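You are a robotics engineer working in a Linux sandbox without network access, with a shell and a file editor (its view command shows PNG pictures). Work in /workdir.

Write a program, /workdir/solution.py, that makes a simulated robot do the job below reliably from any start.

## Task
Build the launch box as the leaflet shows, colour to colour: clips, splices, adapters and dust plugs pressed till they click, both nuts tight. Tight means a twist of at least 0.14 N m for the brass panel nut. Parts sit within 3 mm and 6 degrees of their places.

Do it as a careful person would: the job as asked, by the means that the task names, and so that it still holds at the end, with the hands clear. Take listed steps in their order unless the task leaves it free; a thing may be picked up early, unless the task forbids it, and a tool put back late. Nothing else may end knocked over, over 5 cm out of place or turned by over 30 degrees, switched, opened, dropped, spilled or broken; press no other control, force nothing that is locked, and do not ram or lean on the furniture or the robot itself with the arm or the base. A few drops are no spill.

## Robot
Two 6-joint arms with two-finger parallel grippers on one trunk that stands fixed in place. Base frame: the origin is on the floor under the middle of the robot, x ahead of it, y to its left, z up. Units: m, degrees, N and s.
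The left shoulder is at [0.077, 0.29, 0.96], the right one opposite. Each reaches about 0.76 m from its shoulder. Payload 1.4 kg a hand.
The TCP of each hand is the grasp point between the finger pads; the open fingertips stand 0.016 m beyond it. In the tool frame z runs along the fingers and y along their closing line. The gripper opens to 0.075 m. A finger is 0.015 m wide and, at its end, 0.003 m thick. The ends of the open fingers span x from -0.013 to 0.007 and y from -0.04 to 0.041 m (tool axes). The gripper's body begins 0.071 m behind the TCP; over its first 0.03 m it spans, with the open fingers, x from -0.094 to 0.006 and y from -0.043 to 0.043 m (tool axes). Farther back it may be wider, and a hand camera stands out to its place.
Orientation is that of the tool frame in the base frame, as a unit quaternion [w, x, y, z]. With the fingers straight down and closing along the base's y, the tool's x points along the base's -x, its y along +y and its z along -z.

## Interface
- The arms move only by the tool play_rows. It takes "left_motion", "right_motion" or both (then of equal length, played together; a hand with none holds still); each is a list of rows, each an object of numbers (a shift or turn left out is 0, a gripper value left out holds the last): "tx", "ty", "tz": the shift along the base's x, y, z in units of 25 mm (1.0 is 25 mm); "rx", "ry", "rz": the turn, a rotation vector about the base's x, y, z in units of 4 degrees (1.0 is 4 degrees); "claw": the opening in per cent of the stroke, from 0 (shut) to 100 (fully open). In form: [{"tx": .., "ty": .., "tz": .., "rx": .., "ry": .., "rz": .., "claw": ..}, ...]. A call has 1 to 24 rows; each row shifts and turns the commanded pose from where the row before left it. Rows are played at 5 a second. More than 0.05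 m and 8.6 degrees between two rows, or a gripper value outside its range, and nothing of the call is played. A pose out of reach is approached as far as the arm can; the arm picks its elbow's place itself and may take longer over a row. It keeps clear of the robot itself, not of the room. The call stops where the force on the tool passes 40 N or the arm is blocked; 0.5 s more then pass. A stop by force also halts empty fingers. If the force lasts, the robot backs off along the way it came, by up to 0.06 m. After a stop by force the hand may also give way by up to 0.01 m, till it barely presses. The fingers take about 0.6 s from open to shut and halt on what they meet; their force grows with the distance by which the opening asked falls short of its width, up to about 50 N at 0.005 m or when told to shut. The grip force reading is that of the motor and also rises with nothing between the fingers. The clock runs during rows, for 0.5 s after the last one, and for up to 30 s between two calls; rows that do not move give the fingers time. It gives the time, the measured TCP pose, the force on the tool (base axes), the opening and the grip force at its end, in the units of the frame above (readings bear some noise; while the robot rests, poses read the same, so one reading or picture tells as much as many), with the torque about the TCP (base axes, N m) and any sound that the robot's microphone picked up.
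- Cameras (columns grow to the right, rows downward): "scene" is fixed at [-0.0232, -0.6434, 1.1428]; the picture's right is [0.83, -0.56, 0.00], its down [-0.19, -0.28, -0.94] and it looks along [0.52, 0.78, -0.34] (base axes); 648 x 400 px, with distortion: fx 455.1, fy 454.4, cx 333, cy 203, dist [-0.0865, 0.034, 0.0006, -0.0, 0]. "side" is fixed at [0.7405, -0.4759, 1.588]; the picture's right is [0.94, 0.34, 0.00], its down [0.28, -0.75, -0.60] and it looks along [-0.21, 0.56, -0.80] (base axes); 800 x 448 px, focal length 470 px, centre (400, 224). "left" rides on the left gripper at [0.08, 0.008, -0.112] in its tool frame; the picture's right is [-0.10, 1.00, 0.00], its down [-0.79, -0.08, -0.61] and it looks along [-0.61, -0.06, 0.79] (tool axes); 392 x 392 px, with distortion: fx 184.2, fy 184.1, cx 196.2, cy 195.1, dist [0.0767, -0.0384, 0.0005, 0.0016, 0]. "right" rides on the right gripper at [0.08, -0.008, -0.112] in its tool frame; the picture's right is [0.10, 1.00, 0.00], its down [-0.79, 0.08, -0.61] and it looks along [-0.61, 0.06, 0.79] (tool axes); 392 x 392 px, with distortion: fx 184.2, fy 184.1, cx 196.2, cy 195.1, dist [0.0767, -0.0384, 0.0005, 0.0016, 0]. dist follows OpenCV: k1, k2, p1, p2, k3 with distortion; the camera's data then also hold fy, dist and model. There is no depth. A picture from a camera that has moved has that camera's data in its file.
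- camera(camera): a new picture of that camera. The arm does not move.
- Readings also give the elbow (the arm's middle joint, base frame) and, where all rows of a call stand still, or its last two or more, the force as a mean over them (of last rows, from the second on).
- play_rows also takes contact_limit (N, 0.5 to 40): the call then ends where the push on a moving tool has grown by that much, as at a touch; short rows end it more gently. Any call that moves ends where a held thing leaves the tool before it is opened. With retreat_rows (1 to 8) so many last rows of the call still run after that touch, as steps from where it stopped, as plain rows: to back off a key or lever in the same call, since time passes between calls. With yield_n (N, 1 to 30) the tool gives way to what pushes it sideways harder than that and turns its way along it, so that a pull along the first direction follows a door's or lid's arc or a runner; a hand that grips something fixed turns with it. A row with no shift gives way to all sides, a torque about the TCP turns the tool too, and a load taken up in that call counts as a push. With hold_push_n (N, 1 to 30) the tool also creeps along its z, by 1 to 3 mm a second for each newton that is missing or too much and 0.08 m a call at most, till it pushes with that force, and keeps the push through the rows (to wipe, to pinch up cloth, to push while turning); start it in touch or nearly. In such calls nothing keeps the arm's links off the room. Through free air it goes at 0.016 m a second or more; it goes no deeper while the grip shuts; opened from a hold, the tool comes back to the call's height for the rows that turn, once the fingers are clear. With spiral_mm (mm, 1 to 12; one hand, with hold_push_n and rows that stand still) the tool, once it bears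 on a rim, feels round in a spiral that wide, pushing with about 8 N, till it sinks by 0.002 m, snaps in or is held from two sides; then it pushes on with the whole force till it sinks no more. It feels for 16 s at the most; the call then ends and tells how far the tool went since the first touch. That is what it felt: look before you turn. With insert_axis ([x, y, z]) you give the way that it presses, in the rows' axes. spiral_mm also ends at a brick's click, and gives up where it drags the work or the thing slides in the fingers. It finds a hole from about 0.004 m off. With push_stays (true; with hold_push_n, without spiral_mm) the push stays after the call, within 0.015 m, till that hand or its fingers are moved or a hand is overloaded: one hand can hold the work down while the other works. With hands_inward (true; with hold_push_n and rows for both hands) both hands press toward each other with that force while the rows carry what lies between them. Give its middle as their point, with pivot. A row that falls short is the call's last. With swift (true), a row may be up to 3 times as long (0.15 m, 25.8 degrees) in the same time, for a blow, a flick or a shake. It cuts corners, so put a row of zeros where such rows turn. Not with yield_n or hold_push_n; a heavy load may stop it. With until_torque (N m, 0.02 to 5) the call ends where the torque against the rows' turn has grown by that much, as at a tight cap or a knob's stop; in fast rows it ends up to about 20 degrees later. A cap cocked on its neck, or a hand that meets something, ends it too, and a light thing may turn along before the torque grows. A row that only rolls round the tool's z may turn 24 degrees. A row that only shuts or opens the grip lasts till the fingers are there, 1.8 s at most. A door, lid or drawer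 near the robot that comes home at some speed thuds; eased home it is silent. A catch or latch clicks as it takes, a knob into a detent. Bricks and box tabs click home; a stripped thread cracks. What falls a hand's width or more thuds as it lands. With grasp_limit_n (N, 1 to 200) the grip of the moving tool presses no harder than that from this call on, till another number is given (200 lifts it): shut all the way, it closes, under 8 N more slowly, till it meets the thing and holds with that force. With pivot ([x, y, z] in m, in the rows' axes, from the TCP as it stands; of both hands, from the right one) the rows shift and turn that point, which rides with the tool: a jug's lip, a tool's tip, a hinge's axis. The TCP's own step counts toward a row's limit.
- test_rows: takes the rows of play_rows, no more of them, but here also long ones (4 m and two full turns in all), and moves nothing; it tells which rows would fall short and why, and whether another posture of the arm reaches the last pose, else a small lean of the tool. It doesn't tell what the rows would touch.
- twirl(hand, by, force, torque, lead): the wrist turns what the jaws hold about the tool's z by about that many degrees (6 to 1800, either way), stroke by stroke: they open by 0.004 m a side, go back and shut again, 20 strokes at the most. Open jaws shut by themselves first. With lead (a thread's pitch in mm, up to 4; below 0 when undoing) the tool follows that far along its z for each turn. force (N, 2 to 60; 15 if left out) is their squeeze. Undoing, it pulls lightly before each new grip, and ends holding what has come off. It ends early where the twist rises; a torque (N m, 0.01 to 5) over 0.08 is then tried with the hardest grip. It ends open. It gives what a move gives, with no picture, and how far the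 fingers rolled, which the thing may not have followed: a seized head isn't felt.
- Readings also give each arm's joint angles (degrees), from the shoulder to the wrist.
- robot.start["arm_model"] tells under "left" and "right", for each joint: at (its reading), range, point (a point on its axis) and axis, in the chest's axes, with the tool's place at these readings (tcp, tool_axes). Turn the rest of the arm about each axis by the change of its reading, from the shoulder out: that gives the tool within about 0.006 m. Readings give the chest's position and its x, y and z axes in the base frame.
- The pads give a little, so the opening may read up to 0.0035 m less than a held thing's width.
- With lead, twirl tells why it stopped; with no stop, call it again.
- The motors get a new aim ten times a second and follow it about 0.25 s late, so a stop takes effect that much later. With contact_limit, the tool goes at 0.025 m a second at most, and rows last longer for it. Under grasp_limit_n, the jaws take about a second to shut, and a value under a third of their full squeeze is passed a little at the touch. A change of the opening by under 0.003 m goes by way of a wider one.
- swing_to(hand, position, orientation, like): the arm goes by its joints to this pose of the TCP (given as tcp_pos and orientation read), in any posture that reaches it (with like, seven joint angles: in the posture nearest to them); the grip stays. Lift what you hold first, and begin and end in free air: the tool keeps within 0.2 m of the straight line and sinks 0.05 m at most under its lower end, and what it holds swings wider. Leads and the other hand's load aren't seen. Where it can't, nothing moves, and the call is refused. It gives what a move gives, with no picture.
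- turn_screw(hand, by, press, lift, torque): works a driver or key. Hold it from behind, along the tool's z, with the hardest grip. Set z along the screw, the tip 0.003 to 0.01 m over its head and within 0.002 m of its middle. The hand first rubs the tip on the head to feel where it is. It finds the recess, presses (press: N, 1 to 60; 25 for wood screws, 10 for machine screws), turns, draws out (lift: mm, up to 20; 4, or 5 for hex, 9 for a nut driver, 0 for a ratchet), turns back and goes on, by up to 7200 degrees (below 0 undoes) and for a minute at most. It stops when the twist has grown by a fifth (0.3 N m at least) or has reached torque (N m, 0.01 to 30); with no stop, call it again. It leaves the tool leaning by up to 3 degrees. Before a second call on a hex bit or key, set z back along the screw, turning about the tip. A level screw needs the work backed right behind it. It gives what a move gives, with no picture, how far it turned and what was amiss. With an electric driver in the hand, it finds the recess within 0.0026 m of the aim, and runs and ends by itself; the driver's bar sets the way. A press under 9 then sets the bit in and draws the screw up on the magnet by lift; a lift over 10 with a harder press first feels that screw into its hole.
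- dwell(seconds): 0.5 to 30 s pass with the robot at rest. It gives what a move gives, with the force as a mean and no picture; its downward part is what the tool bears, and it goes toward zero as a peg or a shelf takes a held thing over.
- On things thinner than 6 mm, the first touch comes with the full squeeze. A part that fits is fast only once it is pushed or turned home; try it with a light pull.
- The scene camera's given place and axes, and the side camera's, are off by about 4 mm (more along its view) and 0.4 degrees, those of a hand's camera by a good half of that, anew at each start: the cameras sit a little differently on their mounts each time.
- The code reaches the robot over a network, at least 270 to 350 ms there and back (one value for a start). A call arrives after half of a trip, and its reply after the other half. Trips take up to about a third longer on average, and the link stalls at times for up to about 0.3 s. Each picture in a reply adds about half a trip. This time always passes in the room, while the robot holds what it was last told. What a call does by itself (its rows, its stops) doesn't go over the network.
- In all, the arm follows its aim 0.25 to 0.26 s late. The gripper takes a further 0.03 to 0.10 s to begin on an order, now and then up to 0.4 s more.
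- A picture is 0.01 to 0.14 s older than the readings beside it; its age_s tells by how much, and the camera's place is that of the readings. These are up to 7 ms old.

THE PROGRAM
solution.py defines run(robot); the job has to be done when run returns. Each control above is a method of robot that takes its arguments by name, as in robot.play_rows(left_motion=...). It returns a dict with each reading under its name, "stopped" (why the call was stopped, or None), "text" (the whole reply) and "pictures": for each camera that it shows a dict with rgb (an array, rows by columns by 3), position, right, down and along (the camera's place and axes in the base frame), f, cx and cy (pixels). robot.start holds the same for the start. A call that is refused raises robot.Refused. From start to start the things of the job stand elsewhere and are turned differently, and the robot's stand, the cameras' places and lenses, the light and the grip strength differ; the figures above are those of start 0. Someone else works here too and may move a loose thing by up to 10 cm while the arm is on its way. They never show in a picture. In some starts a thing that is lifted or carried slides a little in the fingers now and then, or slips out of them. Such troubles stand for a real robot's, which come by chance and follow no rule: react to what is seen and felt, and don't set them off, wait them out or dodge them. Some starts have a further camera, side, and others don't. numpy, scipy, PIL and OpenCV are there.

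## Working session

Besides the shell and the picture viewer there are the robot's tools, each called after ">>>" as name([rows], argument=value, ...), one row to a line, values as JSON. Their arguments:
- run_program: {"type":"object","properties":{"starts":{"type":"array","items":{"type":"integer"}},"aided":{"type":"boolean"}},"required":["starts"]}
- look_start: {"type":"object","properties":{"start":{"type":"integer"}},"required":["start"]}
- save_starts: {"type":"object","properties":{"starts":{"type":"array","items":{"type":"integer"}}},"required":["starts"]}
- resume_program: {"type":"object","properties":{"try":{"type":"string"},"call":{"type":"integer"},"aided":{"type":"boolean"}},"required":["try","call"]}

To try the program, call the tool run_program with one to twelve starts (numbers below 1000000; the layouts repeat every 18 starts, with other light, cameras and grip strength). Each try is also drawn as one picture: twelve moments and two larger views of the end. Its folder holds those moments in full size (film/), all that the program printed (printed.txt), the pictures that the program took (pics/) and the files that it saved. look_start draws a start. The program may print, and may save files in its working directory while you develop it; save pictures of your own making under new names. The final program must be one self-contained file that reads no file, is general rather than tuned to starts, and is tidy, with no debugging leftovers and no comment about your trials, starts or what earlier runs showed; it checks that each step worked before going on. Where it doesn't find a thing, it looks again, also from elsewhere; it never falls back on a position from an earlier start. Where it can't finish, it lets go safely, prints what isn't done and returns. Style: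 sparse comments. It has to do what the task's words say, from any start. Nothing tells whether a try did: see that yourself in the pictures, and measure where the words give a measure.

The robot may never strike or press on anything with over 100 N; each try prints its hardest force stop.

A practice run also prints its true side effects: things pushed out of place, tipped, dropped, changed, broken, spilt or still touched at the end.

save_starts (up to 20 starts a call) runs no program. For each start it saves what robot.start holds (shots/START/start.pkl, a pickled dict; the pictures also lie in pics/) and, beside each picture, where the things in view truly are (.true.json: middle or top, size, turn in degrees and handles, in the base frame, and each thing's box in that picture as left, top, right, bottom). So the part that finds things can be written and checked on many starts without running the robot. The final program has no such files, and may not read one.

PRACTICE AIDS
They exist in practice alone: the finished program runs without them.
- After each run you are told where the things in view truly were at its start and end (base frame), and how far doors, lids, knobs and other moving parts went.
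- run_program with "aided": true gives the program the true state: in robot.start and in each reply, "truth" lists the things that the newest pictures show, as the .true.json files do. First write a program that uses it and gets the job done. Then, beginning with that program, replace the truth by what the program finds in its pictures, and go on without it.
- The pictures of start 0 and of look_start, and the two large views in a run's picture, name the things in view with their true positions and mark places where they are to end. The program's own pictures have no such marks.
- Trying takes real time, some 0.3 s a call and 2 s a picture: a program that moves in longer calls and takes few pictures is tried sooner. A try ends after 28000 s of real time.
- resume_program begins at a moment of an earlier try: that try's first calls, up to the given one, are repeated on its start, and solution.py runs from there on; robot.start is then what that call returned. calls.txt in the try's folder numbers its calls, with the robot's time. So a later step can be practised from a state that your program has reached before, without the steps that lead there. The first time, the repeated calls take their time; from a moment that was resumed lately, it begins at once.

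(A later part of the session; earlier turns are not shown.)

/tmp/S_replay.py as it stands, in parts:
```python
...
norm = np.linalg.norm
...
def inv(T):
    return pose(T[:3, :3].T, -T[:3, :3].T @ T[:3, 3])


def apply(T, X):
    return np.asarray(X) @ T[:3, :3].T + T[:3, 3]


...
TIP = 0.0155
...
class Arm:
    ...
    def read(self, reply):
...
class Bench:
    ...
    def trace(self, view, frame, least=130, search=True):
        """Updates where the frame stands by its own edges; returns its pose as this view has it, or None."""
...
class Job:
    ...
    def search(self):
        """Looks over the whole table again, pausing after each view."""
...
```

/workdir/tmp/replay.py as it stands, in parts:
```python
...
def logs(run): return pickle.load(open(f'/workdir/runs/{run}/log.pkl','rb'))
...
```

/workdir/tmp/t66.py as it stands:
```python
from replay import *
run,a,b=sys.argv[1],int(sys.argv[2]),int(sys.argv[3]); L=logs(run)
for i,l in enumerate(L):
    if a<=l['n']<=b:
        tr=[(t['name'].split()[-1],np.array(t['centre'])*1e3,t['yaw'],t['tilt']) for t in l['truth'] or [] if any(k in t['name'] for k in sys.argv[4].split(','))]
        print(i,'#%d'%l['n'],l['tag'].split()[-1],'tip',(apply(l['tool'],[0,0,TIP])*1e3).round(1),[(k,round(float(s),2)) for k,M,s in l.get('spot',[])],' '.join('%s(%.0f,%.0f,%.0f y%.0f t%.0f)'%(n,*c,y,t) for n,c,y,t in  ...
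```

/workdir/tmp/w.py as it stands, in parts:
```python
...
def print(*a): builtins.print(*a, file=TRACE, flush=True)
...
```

```bash
cd /workdir; for s in 73 57 67 69; do echo "=== $s"; grep -B19 -A14 -E "does not go in" runs/035_start$s/trace.txt | grep -v "weak" | cut -c1-150; done
```

```text
=== 73
         touch 10 aim [0.   0.25] at [ 1.06 -0.55] out [-0.31 -0.95] rot [ 1.24  0.41 -1.11] sunk -0.1 F [-2.2 -0.8  3.2] J6 -69
         touch 11 aim [0.   0.25] at [ 0.74 -0.68] out [-0.31 -0.95] rot [ 1.21  0.57 -0.94] sunk -0.2 F [-1.   0.4  4.2] J6 -69
         touch 12 aim [-0.    0.25] at [-1.49  1.39] out [-0.29 -0.96] rot [1.98 0.76 0.71] sunk 5.6 F [-2.6 -2.3  1.3] J6 -70
         touch 13 aim [-0.    0.25] at [-0.6   0.05] out [-0.28 -0.96] rot [0.48 0.02 0.97] sunk 1.0 F [-0.2  0.3  3. ] J6 -71
         touch 14 aim [0.25 0.5 ] at [ 0.42 -0.44] out [-0.29 -0.96] rot [0.51 0.02 0.46] sunk 0.9 F [-6.4 -3.4  2.4] J6 -70
Trying again: the plug does not go in.
 2617 #1760 set_down left 
 2635 #1770 do teal dust plug
 2635 #1770  bring_case 
 2635 #1770   locate case/None(405,488,0.0 y107 t0)
 2638 #1772  inspect plug/5(411,138,0.0 y-96 t0)
            -> True plug/5(410,142,0.0 y86 t0)
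 2645 #1776  take left plug/5(410,142,0.0 y86 t0) G(c2.3 p0 o22)
            -> width 5.0 grip [-0.37  0.31  0.57 -0.    0.3  -0.  ]
 2660 #1787  fit teal dust plug
         touch 1 aim [0. 0.] at [0.93 0.07] out [-0.29 -0.96] rot [-0.32 -0.14 -0.63] sunk 4.5 F [-1.7 -0.8  2.6] J6 -70
  ! 1806 play_rows None ['heard: snap']
END t 2695 calls 1811 cpu 77 pics 429
=== 57
  730 #491  inspect splice/7(428,53,0.0 y-133 t0)
            -> True splice/7(426,50,0.0 y47 t0)
  746 #497  take left splice/7(426,50,0.0 y47 t0) G(c3.1 p0 o22)
            -> width 5.5 grip [-0.35  0.34  2.2  -0.    0.11 -0.  ]
  762 #510  fit splice 2
         touch 1 aim [0. 0.] at [-0.86  1.85] out [-0.15 -0.99] rot [-0.03 -0.6   0.29] sunk 2.7 F [-1.3 -0.1  3.1] J6 -74
         touch 2 aim [-0.   -0.25] at [ 1.3  -0.16] out [-0.16 -0.99] rot [-0.25 -0.84 -0.76] sunk 5.2 F [-7.1 -1.1  3.1] J6 -73
         touch 3 aim [-0.25 -0.25] at [0.04 1.79] out [-0.15 -0.99] rot [-1.08 -0.32  0.16] sunk 2.9 F [-1.   0.4  2.9] J6 -74
         touch 4 aim [-0.51 -0.49] at [0.82 0.15] out [-0.17 -0.99] rot [-0.76 -0.96 -1.19] sunk 5.6 F [-6.6  0.7  1.3] J6 -73
         touch 5 aim [-0.75 -0.5 ] at [ 0.2  -0.48] out [-0.15 -0.99] rot [-0.44  0.05 -0.16] sunk 5.3 F [ 2.3 -0.2  1.1] J6 -74
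         touch 6 aim [-1.25 -0.51] at [ 0.11 -0.18] out [-0.14 -0.99] rot [-0.86 -0.    0.31] sunk 5.4 F [-6.2  0.6  1.8] J6 -75
         touch 7 aim [-1.49 -0.52] at [-2.44  1.9 ] out [-0.15 -0.99] rot [-0.98 -0.99  0.61] sunk 2.7 F [-2.8 -0.9  3.8] J6 -74
         touch 8 aim [-1.5  -0.76] at [ 0.32 -0.27] out [-0.15 -0.99] rot [-1.2  -0.22  0.2 ] sunk 6.7 F [-4.1 -0.3  3.4] J6 -75
         touch 9 aim [-1.51 -0.73] at [-1.22  0.09] out [-0.17 -0.99] rot [-0.13  0.12 -0.88] sunk 5.3 F [-1.8  0.7  2.6] J6 -73
         touch 10 aim [-0.75 -2.  ] at [0.25 0.24] out [-0.15 -0.99] rot [-0.66 -0.08 -0.11] sunk 4.4 F [-2.5  0.3  2.7] J6 -74
         touch 11 aim [-0.74 -2.  ] at [-2.36 -0.19] out [-0.15 -0.99] rot [-1.01 -0.33  0.15] sunk 5.6 F [-1.5 -1.2  2. ] J6 -74
         touch 12 aim [-0.23 -2.  ] at [ 1.56 -0.64] out [-0.14 -0.99] rot [-1.25  0.18  0.43] sunk 5.7 F [-1.1  0.   1.6] J6 -75
         touch 13 aim [-0.52 -1.99] at [-1.86 -0.07] out [-0.17 -0.99] rot [-1.52 -0.03 -0.56] sunk 6.3 F [-1.9 -0.5  2.6] J6 -74
         touch 14 aim [-0.47 -2.01] at [-1.54 -0.42] out [-0.14 -0.99] rot [-0.55  0.19  0.98] sunk 6.7 F [-1.6  0.4  1.8] J6 -75
Trying again: the splice does not go in.
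 1074 #791 set_down left 
 1086 #799 do splice 2
 1086 #799  bring_case 
 1086 #799   locate case/None(426,221,0.0 y73 t0)
 1089 #801  inspect splice/7(422,431,0.0 y-104 t0)
            -> True splice/7(422,429,0.0 y76 t0)
 1095 #805  take left splice/7(422,429,0.0 y76 t0) G(c2.8 p0 o22)
            -> width 5.5 grip [ 2.12  0.08  2.26 -0.   -0.76  0.  ]
 1108 #816  fit splice 2
         touch 1 aim [0. 0.] at [-1.18  0.05] out [-0.14 -0.99] rot [-0.34  0.09  0.66] sunk 3.9 F [-1.7 -0.2  1.4] J6 -74
  ! 831 play_rows None ['heard: snap']
 1132 #834 do panel
 1132 #834  locate panel/None(572,401,0.0 y-65 t0)
 1140 #840  take left panel/None(572,400,0.0 y-66 t0) G(c6.3 p28 o29)
=== 67
  562 #362  inspect splice/7(401,122,0.0 y-123 t0)
            -> True splice/7(402,121,0.0 y57 t0)
  578 #368  take left splice/7(402,121,0.0 y57 t0) G(c3.0 p0 o22)
            -> width 5.5 grip [-2.06  0.28  2.12 -0.   -0.04  0.  ]
  596 #383  fit splice 2
         touch 1 aim [0. 0.] at [-0.65  0.17] out [-0.32 -0.95] rot [-1.48 -0.46  1.18] sunk 5.4 F [2.2 1.2 2. ] J6 -68
         touch 2 aim [ 0.5  -0.01] at [1.23 1.05] out [-0.34 -0.94] rot [-0.05 -0.47 -0.63] sunk 2.5 F [-2.7 -1.1  2.9] J6 -67
         touch 3 aim [ 0.25 -0.75] at [-0.54  0.35] out [-0.33 -0.94] rot [ 0.64 -0.31  0.08] sunk 3.8 F [-2.2 -0.7  2.2] J6 -67
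         touch 4 aim [ 0.5 -1. ] at [1.54 0.31] out [-0.33 -0.94] rot [ 0.38 -0.14 -0.07] sunk 5.0 F [-1.6 -0.3  1.4] J6 -67
         touch 5 aim [ 0.24 -1.25] at [2.23 0.19] out [-0.34 -0.94] rot [ 1.03  0.66 -0.34] sunk 6.4 F [-2.2 -0.9  1.5] J6 -67
         touch 6 aim [ 0.24 -1.25] at [1.15 0.59] out [-0.34 -0.94] rot [-0.06  0.28 -0.32] sunk 6.0 F [-4.4 -2.6  1.7] J6 -67
         touch 7 aim [ 0.  -1.5] at [2.63 0.28] out [-0.33 -0.94] rot [1.03 0.37 0.09] sunk 6.7 F [-4.7 -2.6  0.6] J6 -67
         touch 8 aim [ 0.01 -1.5 ] at [1.58 0.14] out [-0.33 -0.95] rot [ 0.51 -0.1   0.41] sunk 5.1 F [-7.1 -3.8  1.4] J6 -68
         touch 9 aim [ 0.03 -1.5 ] at [-2.81 -2.9 ] out [-0.33 -0.95] rot [-0.06 -0.07  0.96] sunk 1.4 F [-3.4 -3.4  3.8] J6 -68
         touch 10 aim [ 0.02 -1.5 ] at [1.93 0.13] out [-0.32 -0.95] rot [1.81 0.73 0.6 ] sunk 6.2 F [-5.5 -3.9  0.6] J6 -68
         touch 11 aim [-0.01 -1.5 ] at [0.21 0.34] out [-0.34 -0.94] rot [ 0.02 -0.09 -0.34] sunk 6.1 F [-5.6 -4.7  2. ] J6 -67
         touch 12 aim [ 0.01 -1.75] at [ 0.96 -3.09] out [-0.33 -0.95] rot [0.83 0.08 0.47] sunk 3.3 F [-0.2  0.6  3.5] J6 -68
         touch 13 aim [-0.48 -1.51] at [0.31 0.83] out [-0.33 -0.94] rot [-0.42  0.2   0.76] sunk 4.5 F [-0.3 -0.8  2.9] J6 -67
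         touch 14 aim [-0.49 -1.5 ] at [0.38 0.78] out [-0.34 -0.94] rot [ 0.76 -0.05  0.36] sunk 5.4 F [-4.2 -3.8  1.8] J6 -67
Trying again: the splice does not go in.
  938 #665 set_down left 
  957 #676 do splice 2
  957 #676  bring_case 
  957 #676   locate case/None(404,483,0.0 y101 t0)
  959 #678  inspect splice/7(416,149,0.0 y-90 t0)
            -> True splice/7(416,149,0.0 y90 t0)
  968 #682  take left splice/7(416,149,0.0 y90 t0) G(c3.0 p0 o22)
            -> width 5.5 grip [-2.49 -0.05  1.63 -0.    0.36 -0.  ]
  984 #693  fit splice 2
         touch 1 aim [0. 0.] at [1.53 3.34] out [-0.33 -0.94] rot [ 0.5  -0.48  0.54] sunk 1.4 F [-2.5 -1.5  4.2] J6 -67
         touch 2 aim [0. 0.] at [0.64 0.77] out [-0.34 -0.94] rot [-0.32  0.4  -0.07] sunk 3.3 F [-6.1 -4.6  1.7] J6 -67
         touch 3 aim [-0.24 -0.5 ] at [-1.49 -0.16] out [-0.33 -0.94] rot [-0.21 -0.03  0.62] sunk 4.7 F [-5.  -4.3  2.7] J6 -67
  ! 754 play_rows None ['heard: snap']
 1067 #757 do panel
=== 69
  402 #274  inspect clip/1(613,354,-0.2 y9 t0)
            -> True clip/1(609,352,0.0 y-3 t0)
  407 #278  take left clip/1(609,352,0.0 y-3 t0) G(c20.1 p0 o40)
            -> width 23.1 grip [-0.66 -0.34 -3.24  0.03 -0.25 -0.05]
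  424 #292  fit clip on the yellow spool
         touch 1 aim [0. 0.] at [1.64 1.15] out [-0.21 -0.98] rot [-0.04 -0.69  1.7 ] sunk 4.1 F [2.1 1.9 4.1] J6 -74
         touch 2 aim [0. 0.] at [0.73 2.69] out [-0.19 -0.98] rot [-0.24 -1.14  3.07] sunk 6.8 F [-3.9 -1.3  1.6] J6 -76
         touch 3 aim [0. 0.] at [-0.22  4.13] out [-0.18 -0.98] rot [0.57 1.91 3.71] sunk 3.1 F [-4.  -1.   1.3] J6 -76
         touch 4 aim [0. 0.] at [1.55 3.05] out [-0.56 -0.83] rot [  0.75  -1.45 -20.07] sunk 6.5 F [-1.1 -1.2  1.5] J6 -53
         touch 5 aim [0. 0.] at [0.77 2.92] out [-0.22 -0.97] rot [-0.21 -0.78  1.12] sunk 7.5 F [-1.5  0.3  1.9] J6 -74
         touch 6 aim [0. 0.] at [0.85 1.33] out [-0.18 -0.98] rot [-0.3  -0.72  3.75] sunk 6.3 F [ 2.4  1.4 -0.4] J6 -76
         touch 7 aim [0. 0.] at [-0.91  2.61] out [-0.19 -0.98] rot [-0.21 -0.71  3.27] sunk 7.0 F [-1.7 -1.4  1.8] J6 -75
         touch 8 aim [0. 0.] at [-1.08  3.15] out [-0.18 -0.98] rot [-0.47 -1.01  4.  ] sunk 7.4 F [0.3 0.4 1.7] J6 -76
         touch 9 aim [0. 0.] at [-0.18  4.01] out [-0.21 -0.98] rot [-0.33 -0.95  2.1 ] sunk 7.9 F [ 0.5 -0.7  1.2] J6 -74
         touch 10 aim [0. 0.] at [-0.61  4.13] out [-0.18 -0.98] rot [-0.64 -1.    3.9 ] sunk 7.8 F [-7.3 -2.1 -0.1] J6 -76
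         touch 11 aim [0. 0.] at [1.88 3.31] out [-0.2  -0.98] rot [-0.36 -1.18  2.73] sunk 7.9 F [-1.1 -0.5  0.4] J6 -75
         touch 12 aim [0. 0.] at [-0.25  4.28] out [-0.2  -0.98] rot [-0.18 -1.13  3.  ] sunk 7.5 F [0.3 0.4 0.8] J6 -75
         touch 13 aim [0. 0.] at [0.14 4.51] out [-0.24 -0.97] rot [-0.15 -0.84  0.64] sunk 7.6 F [-2.7  0.   1.3] J6 -73
         touch 14 aim [0. 0.] at [1.9 3.9] out [-0.19 -0.98] rot [-0.17 -1.    3.12] sunk 7.7 F [-3.2  0.3  1.4] J6 -75
Trying again: the clip does not go in.
  727 #559 set_down left 
  743 #569 do clip on the yellow spool
--
 1088 #809  locate panel/None(576,521,0.0 y87 t0)
 1096 #813  take left panel/None(580,518,0.0 y86 t0) G(c4.2 p28 o29)
            -> width 13.8 grip [-0.68  0.02  0.08  0.43  0.04 -0.18]
 1113 #826  fit panel
         touch 1 aim [0. 0.] at [-0.78  0.61] out [-0.22  0.97] rot [-0.22 -0.04 -0.14] sunk 0.5 F [-2.5  1.1  4. ] J6 77
         touch 2 aim [0.22 0.  ] at [-0.41  1.59] out [-0.22  0.97] rot [-1.01 -0.02  0.12] sunk 0.9 F [-6.8  0.7  4.4] J6 77
         touch 3 aim [0.22 0.  ] at [ 0.44 -0.28] out [-0.22  0.97] rot [-1.69 -0.11  0.02] sunk 1.0 F [-9.5 -0.2  4.4] J6 77
         touch 4 aim [0.66 0.5 ] at [1.49 0.97] out [-0.22  0.97] rot [-2.1  -0.09  0.08] sunk 1.2 F [-6.2  0.   5. ] J6 78
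         touch 1 aim [0. 0.] at [-0.69 -1.08] out [-0.18  0.97] rot [ 0.72 -1.66 -0.15] sunk 2.5 F [-7.7  1.   3.9] J6 79
         touch 1 aim [0. 0.] at [-0.25 -0.6 ] out [-0.21  0.97] rot [ 0.47  0.01 -0.27] sunk 0.8 F [-7.  -0.8  4.6] J6 77
         touch 1 aim [0. 0.] at [-0.09  0.4 ] out [-0.17  0.98] rot [ 1.22 -1.68 -0.06] sunk 2.5 F [-3.4  0.3  1.9] J6 79
         touch 1 aim [0. 0.] at [-0.4  -1.12] out [-0.23  0.97] rot [-0.5  -0.29 -0.19] sunk 1.1 F [-8.6  1.   3.6] J6 76
         touch 1 aim [0. 0.] at [-1.05 -0.29] out [-0.23  0.97] rot [-0.64 -0.18 -0.17] sunk 1.2 F [-9.1  1.3  4.6] J6 75
         touch 1 aim [0. 0.] at [1.17 0.12] out [-0.24  0.97] rot [-0.64 -0.51  0.13] sunk 1.6 F [-6.5 -0.8  2.8] J6 75
         touch 1 aim [0. 0.] at [0.04 0.38] out [-0.23  0.97] rot [-0.77 -1.19  0.25] sunk 2.6 F [-2.4  0.6  2.7] J6 76
         touch 1 aim [0. 0.] at [0.83 0.53] out [-0.24  0.96] rot [ 0.06 -1.13 -0.14] sunk 1.9 F [-9.2  1.   3.6] J6 74
         touch 1 aim [0. 0.] at [ 0.02 -0.12] out [-0.22  0.97] rot [-0.21 -0.31  0.06] sunk 1.0 F [-4.1  1.3  5.7] J6 75
         touch 1 aim [0. 0.] at [-0.63 -0.62] out [-0.25  0.96] rot [ 0.27 -1.13 -0.32] sunk 1.9 F [-4.7  1.9  5.2] J6 73
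Trying again: the panel does not go in.
 1245 #962 set_down left 
 1266 #974 do panel
 1266 #974  bring_case 
 1266 #974   locate case/None(464,271,0.0 y-80 t0)
 1269 #976  locate panel/None(448,552,0.0 y64 t0)
 1277 #980  take left panel/None(448,552,0.0 y64 t0) G(c2.1 p0 o29)
            -> width 13.8 grip [-0.61 -0.35  0.4   0.08  0.14 -0.02]
 1292 #992  fit panel
         touch 1 aim [0. 0.] at [-0.89  1.57] out [-0.25  0.97] rot [-0.05 -0.01  0.02] sunk 0.6 F [-8.1  3.6  4.1] J6 67
         touch 1 aim [0. 0.] at [-0.45  0.47] out [-0.25  0.97] rot [-0.3  -2.49  0.21] sunk 4.4 F [-4.6 -0.1  2.6] J6 68
         touch 1 aim [0. 0.] at [ 1.03 -0.37] out [-0.23  0.97] rot [-0.34  0.27 -0.14] sunk 7.5 F [-1.5 -0.1  0.9] J6 67
 1330 #1028 do nut 1
 1330 #1028  inspect nut/3(608,101,0.9 y0 t0)
            -> True nut/3(608,101,0.0 y-1 t0)
```

```bash
cd /workdir/tmp; python3 t66.py 035_start57 497 620 splice | cut -c1-150; python3 t66.py 035_start57 805 835 splice | cut -c1-150; python3 t66.py 035_start67 368 450 splice | cut -c1-150; python3 t66.py 035_start69 278 380 clip | cut -c1-150
```

```text
136 #497 look_at tip [401.5  24.2 819.9] [] splice(432,50,744 y-133 t0) splice(455,178,760 y75 t0)
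137 #499 sight tip [433.   51.1 773.7] [] splice(432,50,744 y-133 t0) splice(455,178,760 y75 t0)
138 #504 sight tip [429.2  51.1 747.8] [] splice(432,50,744 y-133 t0) splice(455,178,760 y75 t0)
139 #509 take tip [427.   48.7 737.2] [] splice(434,49,746 y-133 t1) splice(455,178,760 y75 t0)
140 #515 fit tip [472.2 244.4 811.5] [('case', 0.92)] splice(478,243,820 y73 t2) splice(455,178,760 y75 t0)
141 #518 seat_frame tip [469.9 245.8 767.5] [('case', 0.97)] splice(476,245,775 y74 t2) splice(455,178,760 y75 t0)
142 #521 seat_frame tip [470.  246.9 763.1] [('case', 0.97)] splice(477,246,771 y73 t2) splice(455,178,760 y75 t0)
143 #526 seat_frame tip [469.4 248.2 762.5] [('case', 0.98)] splice(476,247,771 y74 t2) splice(455,178,760 y75 t0)
144 #532 fit tip [466.4 247.8 756.6] [('case', 0.97)] splice(473,247,765 y74 t2) splice(455,178,760 y75 t0)
145 #539 came_along tip [476.9 245.2 766.1] [('case', 0.89), ('case', 0.75), ('case', 0.56)] splice(483,246,774 y74 t4) splice(456,178,760 y75 t0)
146 #542 seat_frame tip [470.4 245.9 767.2] [('case', 0.97)] splice(477,246,775 y74 t1) splice(456,178,760 y75 t0)
147 #547 seat_frame tip [470.7 246.4 764. ] [('case', 0.98)] splice(477,246,772 y73 t2) splice(456,178,760 y75 t0)
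148 #552 seat_frame tip [470.7 245.5 764. ] [('case', 0.97)] splice(477,244,772 y73 t2) splice(456,178,760 y75 t0)
149 #558 fit tip [467.9 245.5 754.1] [('case', 0.97)] splice(474,244,763 y73 t2) splice(456,178,760 y75 t0)
150 #565 came_along tip [475.1 240.5 765.3] [('case', 0.97), ('case', 0.97), ('case', 0.54)] splice(482,242,774 y73 t7) splice(456,177,760 y75 t0)
151 #567 seat_frame tip [472.6 246.8 768.3] [('case', 0.95)] splice(479,246,776 y74 t5) splice(456,177,760 y75 t0)
152 #570 seat_frame tip [472.7 246.5 768.2] [('case', 0.96)] splice(479,245,777 y74 t5) splice(456,177,760 y75 t0)
153 #572 seat_frame tip [472.9 246.5 768.2] [('case', 0.94)] splice(479,245,777 y74 t5) splice(456,177,760 y75 t0)
154 #574 fit tip [466.8 246.5 756.2] [('case', 0.98)] splice(473,246,765 y74 t4) splice(456,177,760 y75 t0)
155 #580 came_along tip [476.1 244.8 765.9] [('case', 0.92), ('case', 0.72), ('case', 0.42)] splice(483,246,774 y74 t4) splice(456,177,760 y75 t0)
156 #581 seat_frame tip [476.1 244.8 765.9] [('case', 0.94)] splice(483,246,774 y74 t4) splice(456,177,760 y75 t0)
157 #583 seat_frame tip [473.9 243.8 768.8] [('case', 0.95)] splice(480,243,777 y73 t4) splice(456,177,760 y75 t0)
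158 #588 seat_frame tip [473.8 246.3 769.1] [('case', 0.96)] splice(480,245,777 y73 t4) splice(456,177,760 y75 t0)
159 #594 fit tip [468.  245.5 753.8] [('case', 0.97)] splice(475,244,762 y73 t5) splice(456,177,760 y75 t0)
160 #600 came_along tip [477.9 240.8 769.6] [('case', 0.92), ('case', 0.94), ('case', 0.56)] splice(485,242,778 y72 t7) splice(456,177,760 y74 t0)
161 #602 seat_frame tip [473.5 248.  766.8] [('case', 0.94)] splice(480,247,775 y74 t4) splice(456,177,760 y74 t0)
162 #607 seat_frame tip [473.  246.  766.8] [('case', 0.96)] splice(479,245,775 y74 t4) splice(456,177,760 y74 t0)
163 #609 fit tip [469.3 245.7 754.3] [('case', 1.0)] splice(476,244,763 y74 t4) splice(456,177,760 y74 t0)
164 #614 came_along tip [474.5 241.5 763.5] [('case', 0.97), ('case', 0.97), ('case', 0.38)] splice(481,243,772 y73 t7) splice(456,177,760 y74 t0)
165 #616 seat_frame tip [472.5 247.7 766.3] [('case', 0.95)] splice(479,247,775 y74 t6) splice(456,177,760 y74 t0)
210 #805 look_at tip [446.3 456.9 820.8] [] splice(429,428,744 y76 t0) splice(457,176,760 y74 t0)
211 #807 sight tip [423.  427.3 770.1] [] splice(429,428,744 y76 t0) splice(457,176,760 y74 t0)
212 #809 sight tip [423.2 429.1 748.1] [] splice(429,428,744 y76 t0) splice(457,176,760 y74 t0)
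213 #815 take tip [421.7 426.7 737.8] [] splice(430,428,744 y75 t1) splice(457,176,760 y74 t0)
214 #818 fit tip [473.7 246.8 809.6] [('case', 0.9)] splice(481,248,816 y74 t1) splice(457,176,760 y74 t0)
215 #824 seat_frame tip [477.  243.8 769.9] [('case', 0.96)] splice(484,246,776 y74 t2) splice(457,176,760 y74 t0)
216 #830 fit tip [470.7 243.5 755.5] [('case', 0.96)] splice(478,245,762 y74 t0) splice(457,176,760 y74 t0)
112 #368 look_at tip [439.1 127.6 820.7] [] splice(456,452,760 y-79 t0) splice(414,119,744 y57 t0)
113 #372 sight tip [403.4 118.5 767.8] [] splice(456,452,760 y-79 t0) splice(414,119,744 y57 t0)
114 #375 sight tip [404.  120.5 748.3] [] splice(456,452,760 y-79 t0) splice(414,119,744 y57 t0)
115 #382 take tip [404.3 121.8 737.4] [] splice(456,452,760 y-79 t0) splice(415,118,744 y56 t3)
116 #386 fit tip [431.4 526.8 812.1] [('case', 0.74)] splice(456,452,760 y-79 t0) splice(444,522,819 y102 t4)
117 #389 seat_frame tip [430.5 526.6 767.6] [('case', 0.77)] splice(456,452,760 y-79 t0) splice(444,522,774 y102 t4)
118 #394 seat_frame tip [429.9 527.  763.8] [('case', 0.81)] splice(456,452,760 y-79 t0) splice(443,522,770 y102 t4)
119 #399 seat_frame tip [428.9 526.1 762.1] [('case', 0.82)] splice(456,452,760 y-79 t0) splice(442,521,769 y102 t4)
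120 #403 fit tip [428.  528.  754.3] [('case', 0.79)] splice(456,452,760 y-79 t0) splice(441,523,761 y103 t4)
121 #408 came_along tip [435.6 530.7 766.8] [('case', 0.82), ('case', 0.86), ('case', 0.57)] splice(456,452,760 y-79 t0) splice(447,528,773 y103 t4)
122 #410 seat_frame tip [431.7 528.8 768.4] [('case', 0.86)] splice(456,452,760 y-79 t0) splice(445,524,775 y102 t5)
123 #413 fit tip [427.2 525.6 757.7] [('case', 0.86)] splice(456,452,760 y-79 t0) splice(441,521,764 y101 t3)
124 #418 came_along tip [433.2 526.5 763.7] [('case', 0.76), ('case', 0.81), ('case', 0.73)] splice(456,452,760 y-79 t0) splice(446,523,771 y101 t7)
125 #420 seat_frame tip [431.4 528.4 767.5] [('case', 0.76)] splice(456,452,760 y-79 t0) splice(443,525,775 y102 t6)
126 #425 seat_frame tip [433.1 529.2 769.3] [('case', 0.85)] splice(456,452,760 y-79 t0) splice(446,524,777 y102 t5)
127 #431 fit tip [428.1 526.8 756. ] [('case', 0.85)] splice(456,452,760 y-79 t0) splice(441,522,764 y102 t6)
128 #437 came_along tip [436.7 530.6 768.8] [('case', 0.74), ('case', 0.8), ('case', 0.56)] splice(457,452,760 y-79 t0) splice(449,527,777 y102 t7)
129 #439 seat_frame tip [433.1 528.6 766.9] [('case', 0.87)] splice(457,452,760 y-79 t0) splice(446,524,775 y102 t6)
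130 #445 fit tip [428.7 525.  755.3] [('case', 0.86)] splice(457,452,760 y-79 t0) splice(442,520,764 y102 t6)
131 #450 came_along tip [435.5 526.9 765.5] [('case', 0.82), ('case', 0.81), ('case', 0.5)] splice(457,452,760 y-79 t0) splice(447,524,773 y101 t7)
90 #278 look_at tip [623.5 330.9 826.3] [] clip(612,353,746 y66 t0) clip(628,209,746 y122 t0)
91 #280 sight tip [609.2 355.4 774.6] [] clip(612,353,746 y66 t0) clip(628,209,746 y122 t0)
92 #285 sight tip [615.5 354.3 753.3] [] clip(612,353,746 y66 t0) clip(628,209,746 y122 t0)
93 #291 take tip [612.5 354.2 747.2] [] clip(612,355,751 y68 t1) clip(628,209,746 y122 t0)
94 #295 fit tip [476.9 319.8 812.6] [('case', 0.9)] clip(480,319,817 y-99 t1) clip(628,209,746 y122 t0)
95 #298 seat_frame tip [476.5 323.4 792.9] [('case', 0.91)] clip(480,323,797 y-98 t0) clip(628,209,746 y122 t0)
96 #303 seat_frame tip [477.6 322.2 789.5] [('case', 0.94)] clip(481,322,793 y-96 t0) clip(628,209,746 y122 t0)
97 #305 fit tip [474.5 321.1 781.6] [('case', 0.96)] clip(478,320,786 y-96 t1) clip(628,209,746 y122 t0)
98 #310 came_along tip [484.8 314.6 789.8] [('case', 0.91), ('case', 0.94), ('case', 0.46)] clip(488,317,797 y-81 t38) clip(628,209,746 y122 t0)
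99 #315 seat_frame tip [476.8 322.7 791.9] [('case', 0.93)] clip(480,323,800 y-83 t41) clip(628,209,746 y122 t0)
100 #318 seat_frame tip [477.7 322.6 790.5] [('case', 0.95)] clip(481,323,799 y-81 t41) clip(628,209,746 y122 t0)
101 #320 seat_frame tip [477.8 322.5 790.5] [('case', 0.94)] clip(481,323,798 y-81 t41) clip(628,209,746 y122 t0)
102 #325 fit tip [472.8 321.8 779.2] [('case', 0.97)] clip(477,322,787 y-81 t40) clip(628,209,746 y122 t0)
103 #330 came_along tip [486.8 322.8 792.6] [('case', 0.94), ('case', 0.95), ('case', 0.51)] clip(490,324,802 y-80 t22) clip(628,209,746 y122 t0)
104 #332 seat_frame tip [479.1 322.  793.6] [('case', 0.94)] clip(482,322,803 y-84 t25) clip(628,209,746 y122 t0)
105 #337 seat_frame tip [479.5 321.8 793.9] [('case', 0.94)] clip(483,321,804 y-81 t25) clip(628,209,746 y122 t0)
106 #340 seat_frame tip [479.4 322.8 793.8] [('case', 0.94)] clip(483,322,804 y-81 t25) clip(628,209,746 y122 t0)
107 #342 fit tip [473.4 322.2 779.9] [('case', 0.86)] clip(477,322,789 y-82 t24) clip(628,209,746 y122 t0)
108 #349 came_along tip [485.2 322.6 787. ] [('case', 0.78), ('case', 0.94), ('case', 0.41)] clip(488,324,797 y-80 t21) clip(628,209,746 y122 t0)
109 #352 seat_frame tip [482.7 322.3 790.4] [('case', 0.93)] clip(487,322,801 y-86 t23) clip(628,209,746 y122 t0)
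110 #359 seat_frame tip [478.8 323.6 794.1] [('case', 0.91)] clip(482,324,804 y-104 t23) clip(628,209,746 y122 t0)
111 #365 fit tip [472.6 322.7 779.4] [('case', 0.9)] clip(476,323,790 y-105 t21) clip(628,209,746 y122 t0)
112 #372 came_along tip [488.3 322.7 791.2] [('case', 0.92), ('case', 0.92), ('case', 0.89)] clip(491,325,801 y-103 t22) clip(628,209,746 y122 t0)
113 #374 seat_frame tip [478.5 322.1 792.3] [('case', 0.94)] clip(481,322,802 y-85 t23) clip(628,209,746 y122 t0)
114 #379 seat_frame tip [478.7 323.7 792.2] [('case', 0.93)] clip(482,323,803 y-83 t23) clip(628,209,746 y122 t0)
```

```bash
cd /workdir/tmp; grep -n "CRADLES" -A3 ../src/b_vision.py | head -40; grep -n "splice" ../src/b_vision.py; cat > t98.py <<'E'
from replay import *
import re
rows=[]
for d in sorted(glob.glob('/workdir/runs/03[135]_start*')):
    run=d.split('/')[-1]
    try: L=logs(run)
    except Exception: continue
    tr=open(d+'/trace.txt').read().split('\n')
    for i,line in enumerate(tr):
        m=re.match(r'\s*\d+ #(\d+)\s+fit splice',line)
        if not m: continue
        n=int(m[1]); k=0; snap=False; sunks=[]
        for l2 in tr[i+1:]:
            if 'touch' in l2: k+=1; sunks.append(float(re.search(r'sunk (\S+)',l2)[1]))
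            elif 'snap' in l2: snap=True
            elif re.match(r'\s*\d+ #',l2) or 'Trying' in l2: break
        l=next((l for l in L if l['n']>=n and l['tag'].endswith('seat_frame')),None)
        if l is None: continue
        T=[T for kind,h,T,on in l['things'] if on=='held']
        if not T: continue
        loc=inv(l['tool'])@T[0]; tip=apply(l['tool'],[0,0,TIP])
        t=min([t for t in l['truth'] if 'splice' in t['name']],key=lambda t:norm(np.array(t['centre'])-tip),default=None)
        case=[t for t in l['truth'] if 'case' in t['name']]
        rows.append((loc[0,3]*1e3,(loc[2,3]-TIP)*1e3,t and (t['centre'][2]-tip[2])*1e3,t and t['tilt'],k,snap,run,n,sunks[:5]))
for r in sorted(rows,key=lambda r:r[0]): print('x %.1f below %.1f true c-tip %s tilt %s touches %d %s %s #%d'%(r[0],r[1],r[2] and round(r[2],1),*r[3:8]),r[8])
E
python3 t98.py
```

```text
16:CRADLES = ((-36, -36), (36, -36))
17-STUDS = ((-88, -14), (88, -14))
18-PORTS = {'blue': (-54, -38), 'green': (-18, -38), 'beige': (18, -38), 'teal': (54, -38)}
19-RIM, LEDGE, STUD_TOP, PIN_TOP, PLATE = 54.5, 50.0, 58.0, 38.3, 2.0
--
30:    for (x0, y), e in itertools.product(CRADLES, (-1, 1)):
31-        x = x0 + 16.7 * e
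32-        for bx, by, top, dx, dy in ((x, y, 14.2, 11.7, 13.3), (x + 4.6 * e, y, 18.1, 2.5, 13.3),
33-                                    (x, y - 5.45, 19.5, 11.7, 2.5), (x, y + 5.45, 19.5, 11.7, 2.5)):
61:# Slabs from the foot up; 'dark' and 'light' mark a hole's mouth and the splice's cap.
66:    'splice': [box(0, 0, 0, 4.7, 37.8, 6.1), box(0, 0, 4.7, 6.5, 30, 5.2, 'light')],
x -4.4 below 1.1 true c-tip 3.0 tilt 1 touches 1 True 031_start10 #469 [3.8]
x -4.3 below -0.2 true c-tip 5.3 tilt 2 touches 1 True 035_start73 #411 [3.9]
x -3.8 below -0.5 true c-tip 7.0 tilt 1 touches 1 True 035_start61 #833 [3.9]
x -3.5 below 0.4 true c-tip 6.7 tilt 5 touches 3 True 035_start67 #693 [1.4, 3.3, 4.7]
x -3.4 below -0.1 true c-tip 7.1 tilt 2 touches 1 True 035_start83 #383 [2.8]
x -3.1 below -0.3 true c-tip 6.1 tilt 2 touches 1 True 035_start57 #816 [3.9]
x -3.1 below 1.7 true c-tip 2.8 tilt 4 touches 3 True 031_start13 #676 [0.5, -0.9, 3.2]
x -3.1 below 0.2 true c-tip 5.1 tilt 0 touches 2 True 031_start11 #651 [0.5, 4.4]
x -3.0 below -0.2 true c-tip 5.9 tilt 0 touches 1 True 033_start52 #542 [5.5]
x -2.9 below -0.1 true c-tip 7.2 tilt 2 touches 1 True 035_start91 #337 [3.9]
x -2.9 below -0.4 true c-tip 5.5 tilt 0 touches 2 True 035_start61 #753 [2.7, 5.1]
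x -2.8 below -0.1 true c-tip 5.1 tilt 1 touches 1 True 035_start71 #409 [5.7]
x -2.7 below -1.0 true c-tip 6.4 tilt 4 touches 1 True 031_start13 #596 [3.8]
x -2.7 below -0.2 true c-tip 4.5 tilt 3 touches 1 True 033_start37 #577 [5.1]
x -2.6 below -1.8 true c-tip 4.7 tilt 4 touches 1 True 033_start45 #385 [4.1]
x -2.5 below -0.0 true c-tip 5.3 tilt 1 touches 1 True 033_start44 #416 [3.5]
x -2.4 below 0.1 true c-tip 5.2 tilt 1 touches 1 True 033_start50 #445 [3.5]
x -2.3 below -0.2 true c-tip 5.5 tilt 0 touches 1 True 035_start99 #493 [1.8]
x -2.3 below -0.3 true c-tip 6.5 tilt 3 touches 1 True 033_start42 #395 [4.8]
x -2.3 below 1.7 true c-tip 1.7 tilt 1 touches 1 True 031_start4 #706 [4.1]
x -2.2 below 0.3 true c-tip 6.4 tilt 3 touches 2 True 035_start73 #328 [3.2, 5.4]
x -2.2 below -3.2 true c-tip 6.2 tilt 1 touches 1 True 035_start83 #413 [3.4]
x -2.1 below -2.3 true c-tip 4.3 tilt 2 touches 1 True 035_start117 #451 [2.8]
x -2.1 below -0.2 true c-tip 5.9 tilt 1 touches 0 False 033_start52 #406 []
x -2.1 below -0.2 true c-tip 5.9 tilt 1 touches 1 True 033_start52 #436 [3.6]
x -2.0 below 1.5 true c-tip 4.2 tilt 4 touches 1 True 031_start14 #443 [3.8]
x -2.0 below -0.1 true c-tip 5.2 tilt 3 touches 1 True 035_start91 #395 [5.0]
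x -2.0 below 4.4 true c-tip 0.1 tilt 2 touches 1 True 031_start16 #540 [4.7]
x -1.8 below 0.2 true c-tip 5.3 tilt 1 touches 1 True 031_start7 #772 [4.8]
x -1.8 below -0.3 true c-tip 4.1 tilt 2 touches 1 True 033_start46 #374 [5.0]
x -1.8 below 0.4 true c-tip 4.6 tilt 1 touches 2 True 031_start7 #659 [0.7, 3.0]
x -1.7 below -0.0 true c-tip 5.7 tilt 1 touches 1 True 035_start71 #473 [5.9]
x -1.7 below -0.1 true c-tip 6.3 tilt 1 touches 1 True 033_start36 #457 [6.3]
x -1.7 below 0.9 true c-tip 4.1 tilt 1 touches 1 True 031_start9 #785 [4.8]
x -1.7 below 1.8 true c-tip 2.8 tilt 2 touches 1 True 031_start14 #546 [5.2]
x -1.6 below -0.1 true c-tip 5.6 tilt 2 touches 1 True 035_start117 #387 [3.6]
x -1.6 below 0.3 true c-tip 3.8 tilt 2 touches 1 True 035_start69 #793 [5.0]
x -1.6 below -0.2 true c-tip 5.3 tilt 0 touches 1 True 033_start50 #376 [4.9]
x -1.6 below 1.9 true c-tip 2.6 tilt 2 touches 1 True 031_start4 #782 [4.5]
x -1.4 below -3.0 true c-tip 4.6 tilt 1 touches 1 True 033_start37 #519 [-1.6]
x -1.4 below 3.1 true c-tip 2.4 tilt 2 touches 1 True 031_start1 #752 [5.0]
x -1.4 below -0.0 true c-tip 6.7 tilt 1 touches 2 True 033_start44 #338 [2.7, 4.3]
x -1.3 below -0.2 true c-tip 7.5 tilt 2 touches 14 False 035_start57 #510 [2.7, 5.2, 2.9, 5.6, 5.3]
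x -1.3 below 2.6 true c-tip 1.2 tilt 1 touches 1 True 031_start0 #585 [0.8]
x -1.3 below -0.1 true c-tip 5.7 tilt 0 touches 1 True 035_start69 #739 [5.2]
x -1.2 below 1.1 true c-tip 4.4 tilt 178 touches 5 False 031_start10 #773 [4.8, 3.1, 4.6, 3.0, 5.1]
x -1.2 below 0.2 true c-tip 7.2 tilt 2 touches 1 True 035_start67 #315 [5.3]
x -1.2 below -0.1 true c-tip 4.2 tilt 2 touches 1 True 033_start38 #316 [4.5]
x -1.1 below -0.0 true c-tip 5.4 tilt 3 touches 1 True 033_start38 #382 [5.1]
x -1.1 below -0.1 true c-tip 5.6 tilt 0 touches 1 True 033_start41 #443 [4.8]
x -1.1 below -2.9 true c-tip 5.3 tilt 3 touches 1 True 033_start36 #397 [2.7]
x -1.0 below 2.7 true c-tip 2.0 tilt 1 touches 1 True 031_start0 #674 [4.7]
x -1.0 below 1.9 true c-tip 2.0 tilt 0 touches 1 True 031_start16 #627 [5.4]
x -0.9 below -0.0 true c-tip 4.7 tilt 1 touches 1 True 031_start12 #610 [3.5]
x -0.7 below -0.4 true c-tip 3.3 tilt 1 touches 2 True 035_start72 #313 [-2.2, 2.4]
x -0.6 below -2.6 true c-tip 5.3 tilt 1 touches 1 True 035_start99 #421 [2.8]
x -0.6 below -0.0 true c-tip 5.7 tilt 2 touches 1 True 033_start48 #687 [4.8]
x -0.5 below 0.3 true c-tip 5.5 tilt 2 touches 1 True 033_start41 #392 [5.4]
x -0.4 below -0.0 true c-tip 4.0 tilt 1 touches 1 True 033_start46 #482 [4.9]
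x -0.4 below -2.9 true c-tip 3.7 tilt 2 touches 2 True 033_start48 #598 [-2.7, -1.3]
x -0.4 below -0.1 true c-tip 4.2 tilt 2 touches 1 True 035_start72 #395 [3.6]
x -0.4 below -0.3 true c-tip 6.3 tilt 2 touches 1 True 035_start57 #446 [2.7]
x -0.3 below -0.2 true c-tip 4.7 tilt 4 touches 2 True 033_start45 #443 [0.4, 4.1]
x -0.2 below 1.2 true c-tip 4.0 tilt 1 touches 1 True 031_start6 #548 [1.3]
x -0.1 below 1.1 true c-tip 2.6 tilt 1 touches 1 True 031_start9 #693 [3.5]
x 0.0 below -0.4 true c-tip 3.0 tilt 2 touches 1 True 033_start40 #319 [2.6]
x 0.0 below 3.9 true c-tip 11.6 tilt 3 touches 0 False 031_start6 #850 []
x 0.1 below 1.6 true c-tip 2.4 tilt 1 touches 1 True 031_start12 #706 [3.6]
x 0.1 below 0.0 true c-tip 6.3 tilt 3 touches 3 True 035_start60 #479 [5.5, 5.5, 5.7]
x 0.5 below -2.4 true c-tip 4.9 tilt 2 touches 2 True 033_start42 #459 [3.3, 0.1]
x 0.8 below 1.6 true c-tip 3.1 tilt 2 touches 1 True 031_start1 #873 [5.3]
x 1.1 below -0.1 true c-tip 6.4 tilt 4 touches 14 False 035_start67 #383 [5.4, 2.5, 3.8, 5.0, 6.4]
x 1.1 below -0.4 true c-tip 5.8 tilt 2 touches 1 True 035_start60 #575 [5.1]
x 1.1 below 0.1 true c-tip 3.6 tilt 2 touches 1 True 033_start40 #384 [2.9]
x 2.4 below 4.1 true c-tip 13.3 tilt 1 touches 0 False 031_start6 #769 []
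```

```bash
cd /workdir; grep -B4 -A3 -E "Trying again" runs/035_start71/trace.txt | cut -c1-150; echo; grep -B5 -A3 -E "Trying again: the case" runs/035_start60/trace.txt | cut -c1-150; echo;  awk '/#58[0-9] do/{f=1} f' runs/035_start61/trace.txt | grep -B5 -A3 -E "Trying again: the case" | cut -c1-150; echo; awk '/#1439 do/{f=1} f' runs/035_start83/trace.txt | head -30 | cut -c1-150; echo; grep -B6 -A12 "left the tool" runs/035_start{60,99}/trace.txt | cut -c1-150 | head -60
```

```text
  529 #356  inspect splice/7(414,-327,-1.1 y0 t0)
            -> True splice/7(416,-327,0.0 y133 t0)
  538 #361  shift splice/7(416,-327,0.0 y133 t0)
  538 #361   take right splice/7(416,-327,0.0 y133 t0) G(c0.1 p0 o22)
Trying again: the splice is not where it was.
  546 #366 do splice 1
  546 #366  bring_case 
  546 #366   locate case/None(438,424,0.0 y-76 t0)

            -> True spool/2(405,588,0.0 y-8 t0)
  379 #234  take left spool/2(405,588,0.0 y-8 t0) G(c4.6 p0 o72)
            -> width 54.4 grip [ 0.39 -0.28  1.44 -0.37 -0.07  1.41]
  397 #248  fit orange spool
            weak case 0.57 pic 82
Trying again: the case is not where it was.
  411 #255 set_down left 
  424 #262 do orange spool
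  424 #262  bring_case 

         touch 1 aim [0. 0.] at [ 0.43 -0.78] out [-0.44  0.9 ] rot [ 0.02 -0.12  1.28] sunk 3.9 F [-6.7  0.5  3. ] J6 62
  ! 853 play_rows None ['heard: snap']
 1278 #856 do panel
 1278 #856  locate panel/None(548,439,0.0 y-5 t0)
            weak case 0.51 pic 244
Trying again: the case is not where it was.
 1288 #863 do panel
 1288 #863  bring_case 
 1288 #863   locate case/None(469,246,0.0 y-79 t0)
            weak case 0.67 pic 245
 1290 #865  locate panel/None(547,439,0.0 y-5 t0)
            weak case 0.57 pic 247
Trying again: the case is not where it was.
 1297 #869 do panel
 1297 #869  bring_case 
 1297 #869   locate case/None(470,247,0.0 y-79 t0)

 2265 #1439 do beige dust plug
 2265 #1439  bring_case 
 2265 #1439   locate case/None(436,484,0.0 y-85 t0)
 2270 #1441  inspect plug/3(434,-37,0.0 y5 t0)
            -> True plug/3(432,-35,0.0 y5 t0)
 2280 #1445  take left plug/3(432,-35,0.0 y5 t0) G(c14.4 p0 o22)
Trying again: the plug is not where it was.
 2303 #1461 do beige dust plug
 2303 #1461  bring_case 
 2303 #1461   locate case/None(436,483,0.0 y-85 t0)
 2308 #1463  inspect plug/3(435,-31,0.1 y-22 t0)
            -> True plug/3(433,-24,0.0 y5 t103)
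 2318 #1467  shift plug/3(433,-24,0.0 y5 t103)
 2318 #1467   take left plug/3(433,-24,0.0 y5 t103) G(c5.1 p53 o27)
             -> width 11.8 grip [ 0.   -1.59  0.45  0.1   0.   -0.  ]
 2333 #1477   set_down left 
 2346 #1485  inspect plug/3(458,254,0.0 y-21 t0)
            -> True plug/3(458,254,0.0 y160 t0)
 2350 #1489  take left plug/3(458,254,0.0 y160 t0) G(c2.9 p0 o22)
            -> width 5.1 grip [ 0.55 -0.42 -1.35  0.   -0.04  0.  ]
 2368 #1503  fit beige dust plug
         touch 1 aim [0. 0.] at [0.3  0.31] out [-0.33 -0.94] rot [-0.02  0.27  0.46] sunk 6.7 F [-0.6 -0.1  1.7] J6 -66
  ! 1518 play_rows None ['heard: snap']
 2392 #1521 do teal dust plug
 2392 #1521  inspect plug/5(497,-283,0.0 y66 t0)
            -> True plug/5(496,-279,0.0 y67 t0)
 2402 #1526  shift plug/5(496,-279,0.0 y67 t0)
 2402 #1526   take right plug/5(496,-279,0.0 y67 t0) G(c1.3 p36 o22)
             -> width 4.8 grip [-0.59 -0.28  0.92 -0.    0.64  0.  ]
 2423 #1543   set_down right 

runs/035_start60/trace.txt-  985 #652   set_down right 
runs/035_start60/trace.txt-  999 #661  inspect nut/3(385,1,0.0 y-76 t0)
runs/035_start60/trace.txt-            -> True nut/3(385,0,0.0 y23 t0)
runs/035_start60/trace.txt- 1011 #666  take left nut/3(385,0,0.0 y23 t0) G(c0.8 p0 o37)
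runs/035_start60/trace.txt-            -> width 20.8 grip [ 0.19 -0.39  0.84 -0.73 -0.21 -0.  ]
runs/035_start60/trace.txt- 1030 #680  fit nut 1
runs/035_start60/trace.txt:  ! 681 play_rows stopped in row 12 (left hand): the held thing left the tool; the commanded pose is now the measured one [
runs/035_start60/trace.txt:Trying again: the left arm stopped: stopped in row 12 (left hand): the held thing left the tool; the commanded pose is now 
runs/035_start60/trace.txt- 1039 #686 do nut 1
runs/035_start60/trace.txt- 1039 #686  bring_case 
runs/035_start60/trace.txt- 1039 #686   locate case/None(430,416,0.0 y88 t0)
runs/035_start60/trace.txt- 1043 #688  inspect nut/3(445,146,0.0 y57 t0)
runs/035_start60/trace.txt-            -> False nut/3(445,146,0.0 y57 t0)
runs/035_start60/trace.txt- 1049 #692  inspect nut/3(482,-240,0.9 y0 t0)
runs/035_start60/trace.txt-            -> True nut/3(483,-241,0.0 y-0 t0)
runs/035_start60/trace.txt- 1062 #697  shift nut/3(483,-241,0.0 y-0 t0)
runs/035_start60/trace.txt- 1062 #697   take right nut/3(483,-241,0.0 y-0 t0) G(c0.2 p10 o37)
runs/035_start60/trace.txt-             -> width 20.4 grip [ 0.06  0.27  0.69 -0.44  0.39  0.44]
runs/035_start60/trace.txt- 1082 #712   set_down right 
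runs/035_start60/trace.txt- 1098 #722  inspect nut/3(383,8,0.0 y-114 t0)
--
runs/035_start99/trace.txt-            weak panel 0.57 pic 177
runs/035_start99/trace.txt-         stroke 38 total 1581 Tz 0.31 F [-1.8  1.1 -0.5] 
runs/035_start99/trace.txt- 1106 #709 do nut 2
runs/035_start99/trace.txt- 1106 #709  inspect nut/3(419,-64,1.5 y0 t0)
runs/035_start99/trace.txt-            -> True nut/3(419,-63,0.0 y0 t0)
runs/035_start99/trace.txt- 1114 #713  take left nut/3(419,-63,0.0 y0 t0) G(c1.3 p0 o37)
runs/035_start99/trace.txt:  ! 728 play_rows stopped in row 4 (left hand): the held thing left the tool; the commanded pose is now the measured one []
runs/035_start99/trace.txt:Trying again: the left arm stopped: stopped in row 4 (left hand): the held thing left the tool; the commanded pose is now t
runs/035_start99/trace.txt- 1144 #733 do nut 2
runs/035_start99/trace.txt- 1144 #733  bring_case 
runs/035_start99/trace.txt- 1144 #733   locate case/None(446,280,0.0 y86 t0)
runs/035_start99/trace.txt- 1148 #735  inspect nut/3(421,-66,0.0 y0 t0)
runs/035_start99/trace.txt-            -> True nut/3(416,-61,0.0 y7 t0)
runs/035_start99/trace.txt- 1155 #739  take left nut/3(416,-61,0.0 y7 t0) G(c1.9 p0 o37)
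runs/035_start99/trace.txt-            -> width 20.4 grip [ 0.57  0.65 -1.17 -0.82 -0.43  0.5 ]
runs/035_start99/trace.txt- 1174 #752  fit nut 2
runs/035_start99/trace.txt-         touch 1 aim [0. 0.] at [-0.31 -1.25] out [ 0.32 -0.95] rot [-0.37 -0.13 -0.29] sunk 0.4 F [-0.3 -0.1  2.9] J6 -100
runs/035_start99/trace.txt- 1205 #770  tighten nut 2
runs/035_start99/trace.txt-         stroke 194 total 194 Tz 0.07 F [ 6.5  0.4 -1.1] 
runs/035_start99/trace.txt-         stroke 193 total 387 Tz 0.05 F [ 8.  -0.8  0.4] 
```

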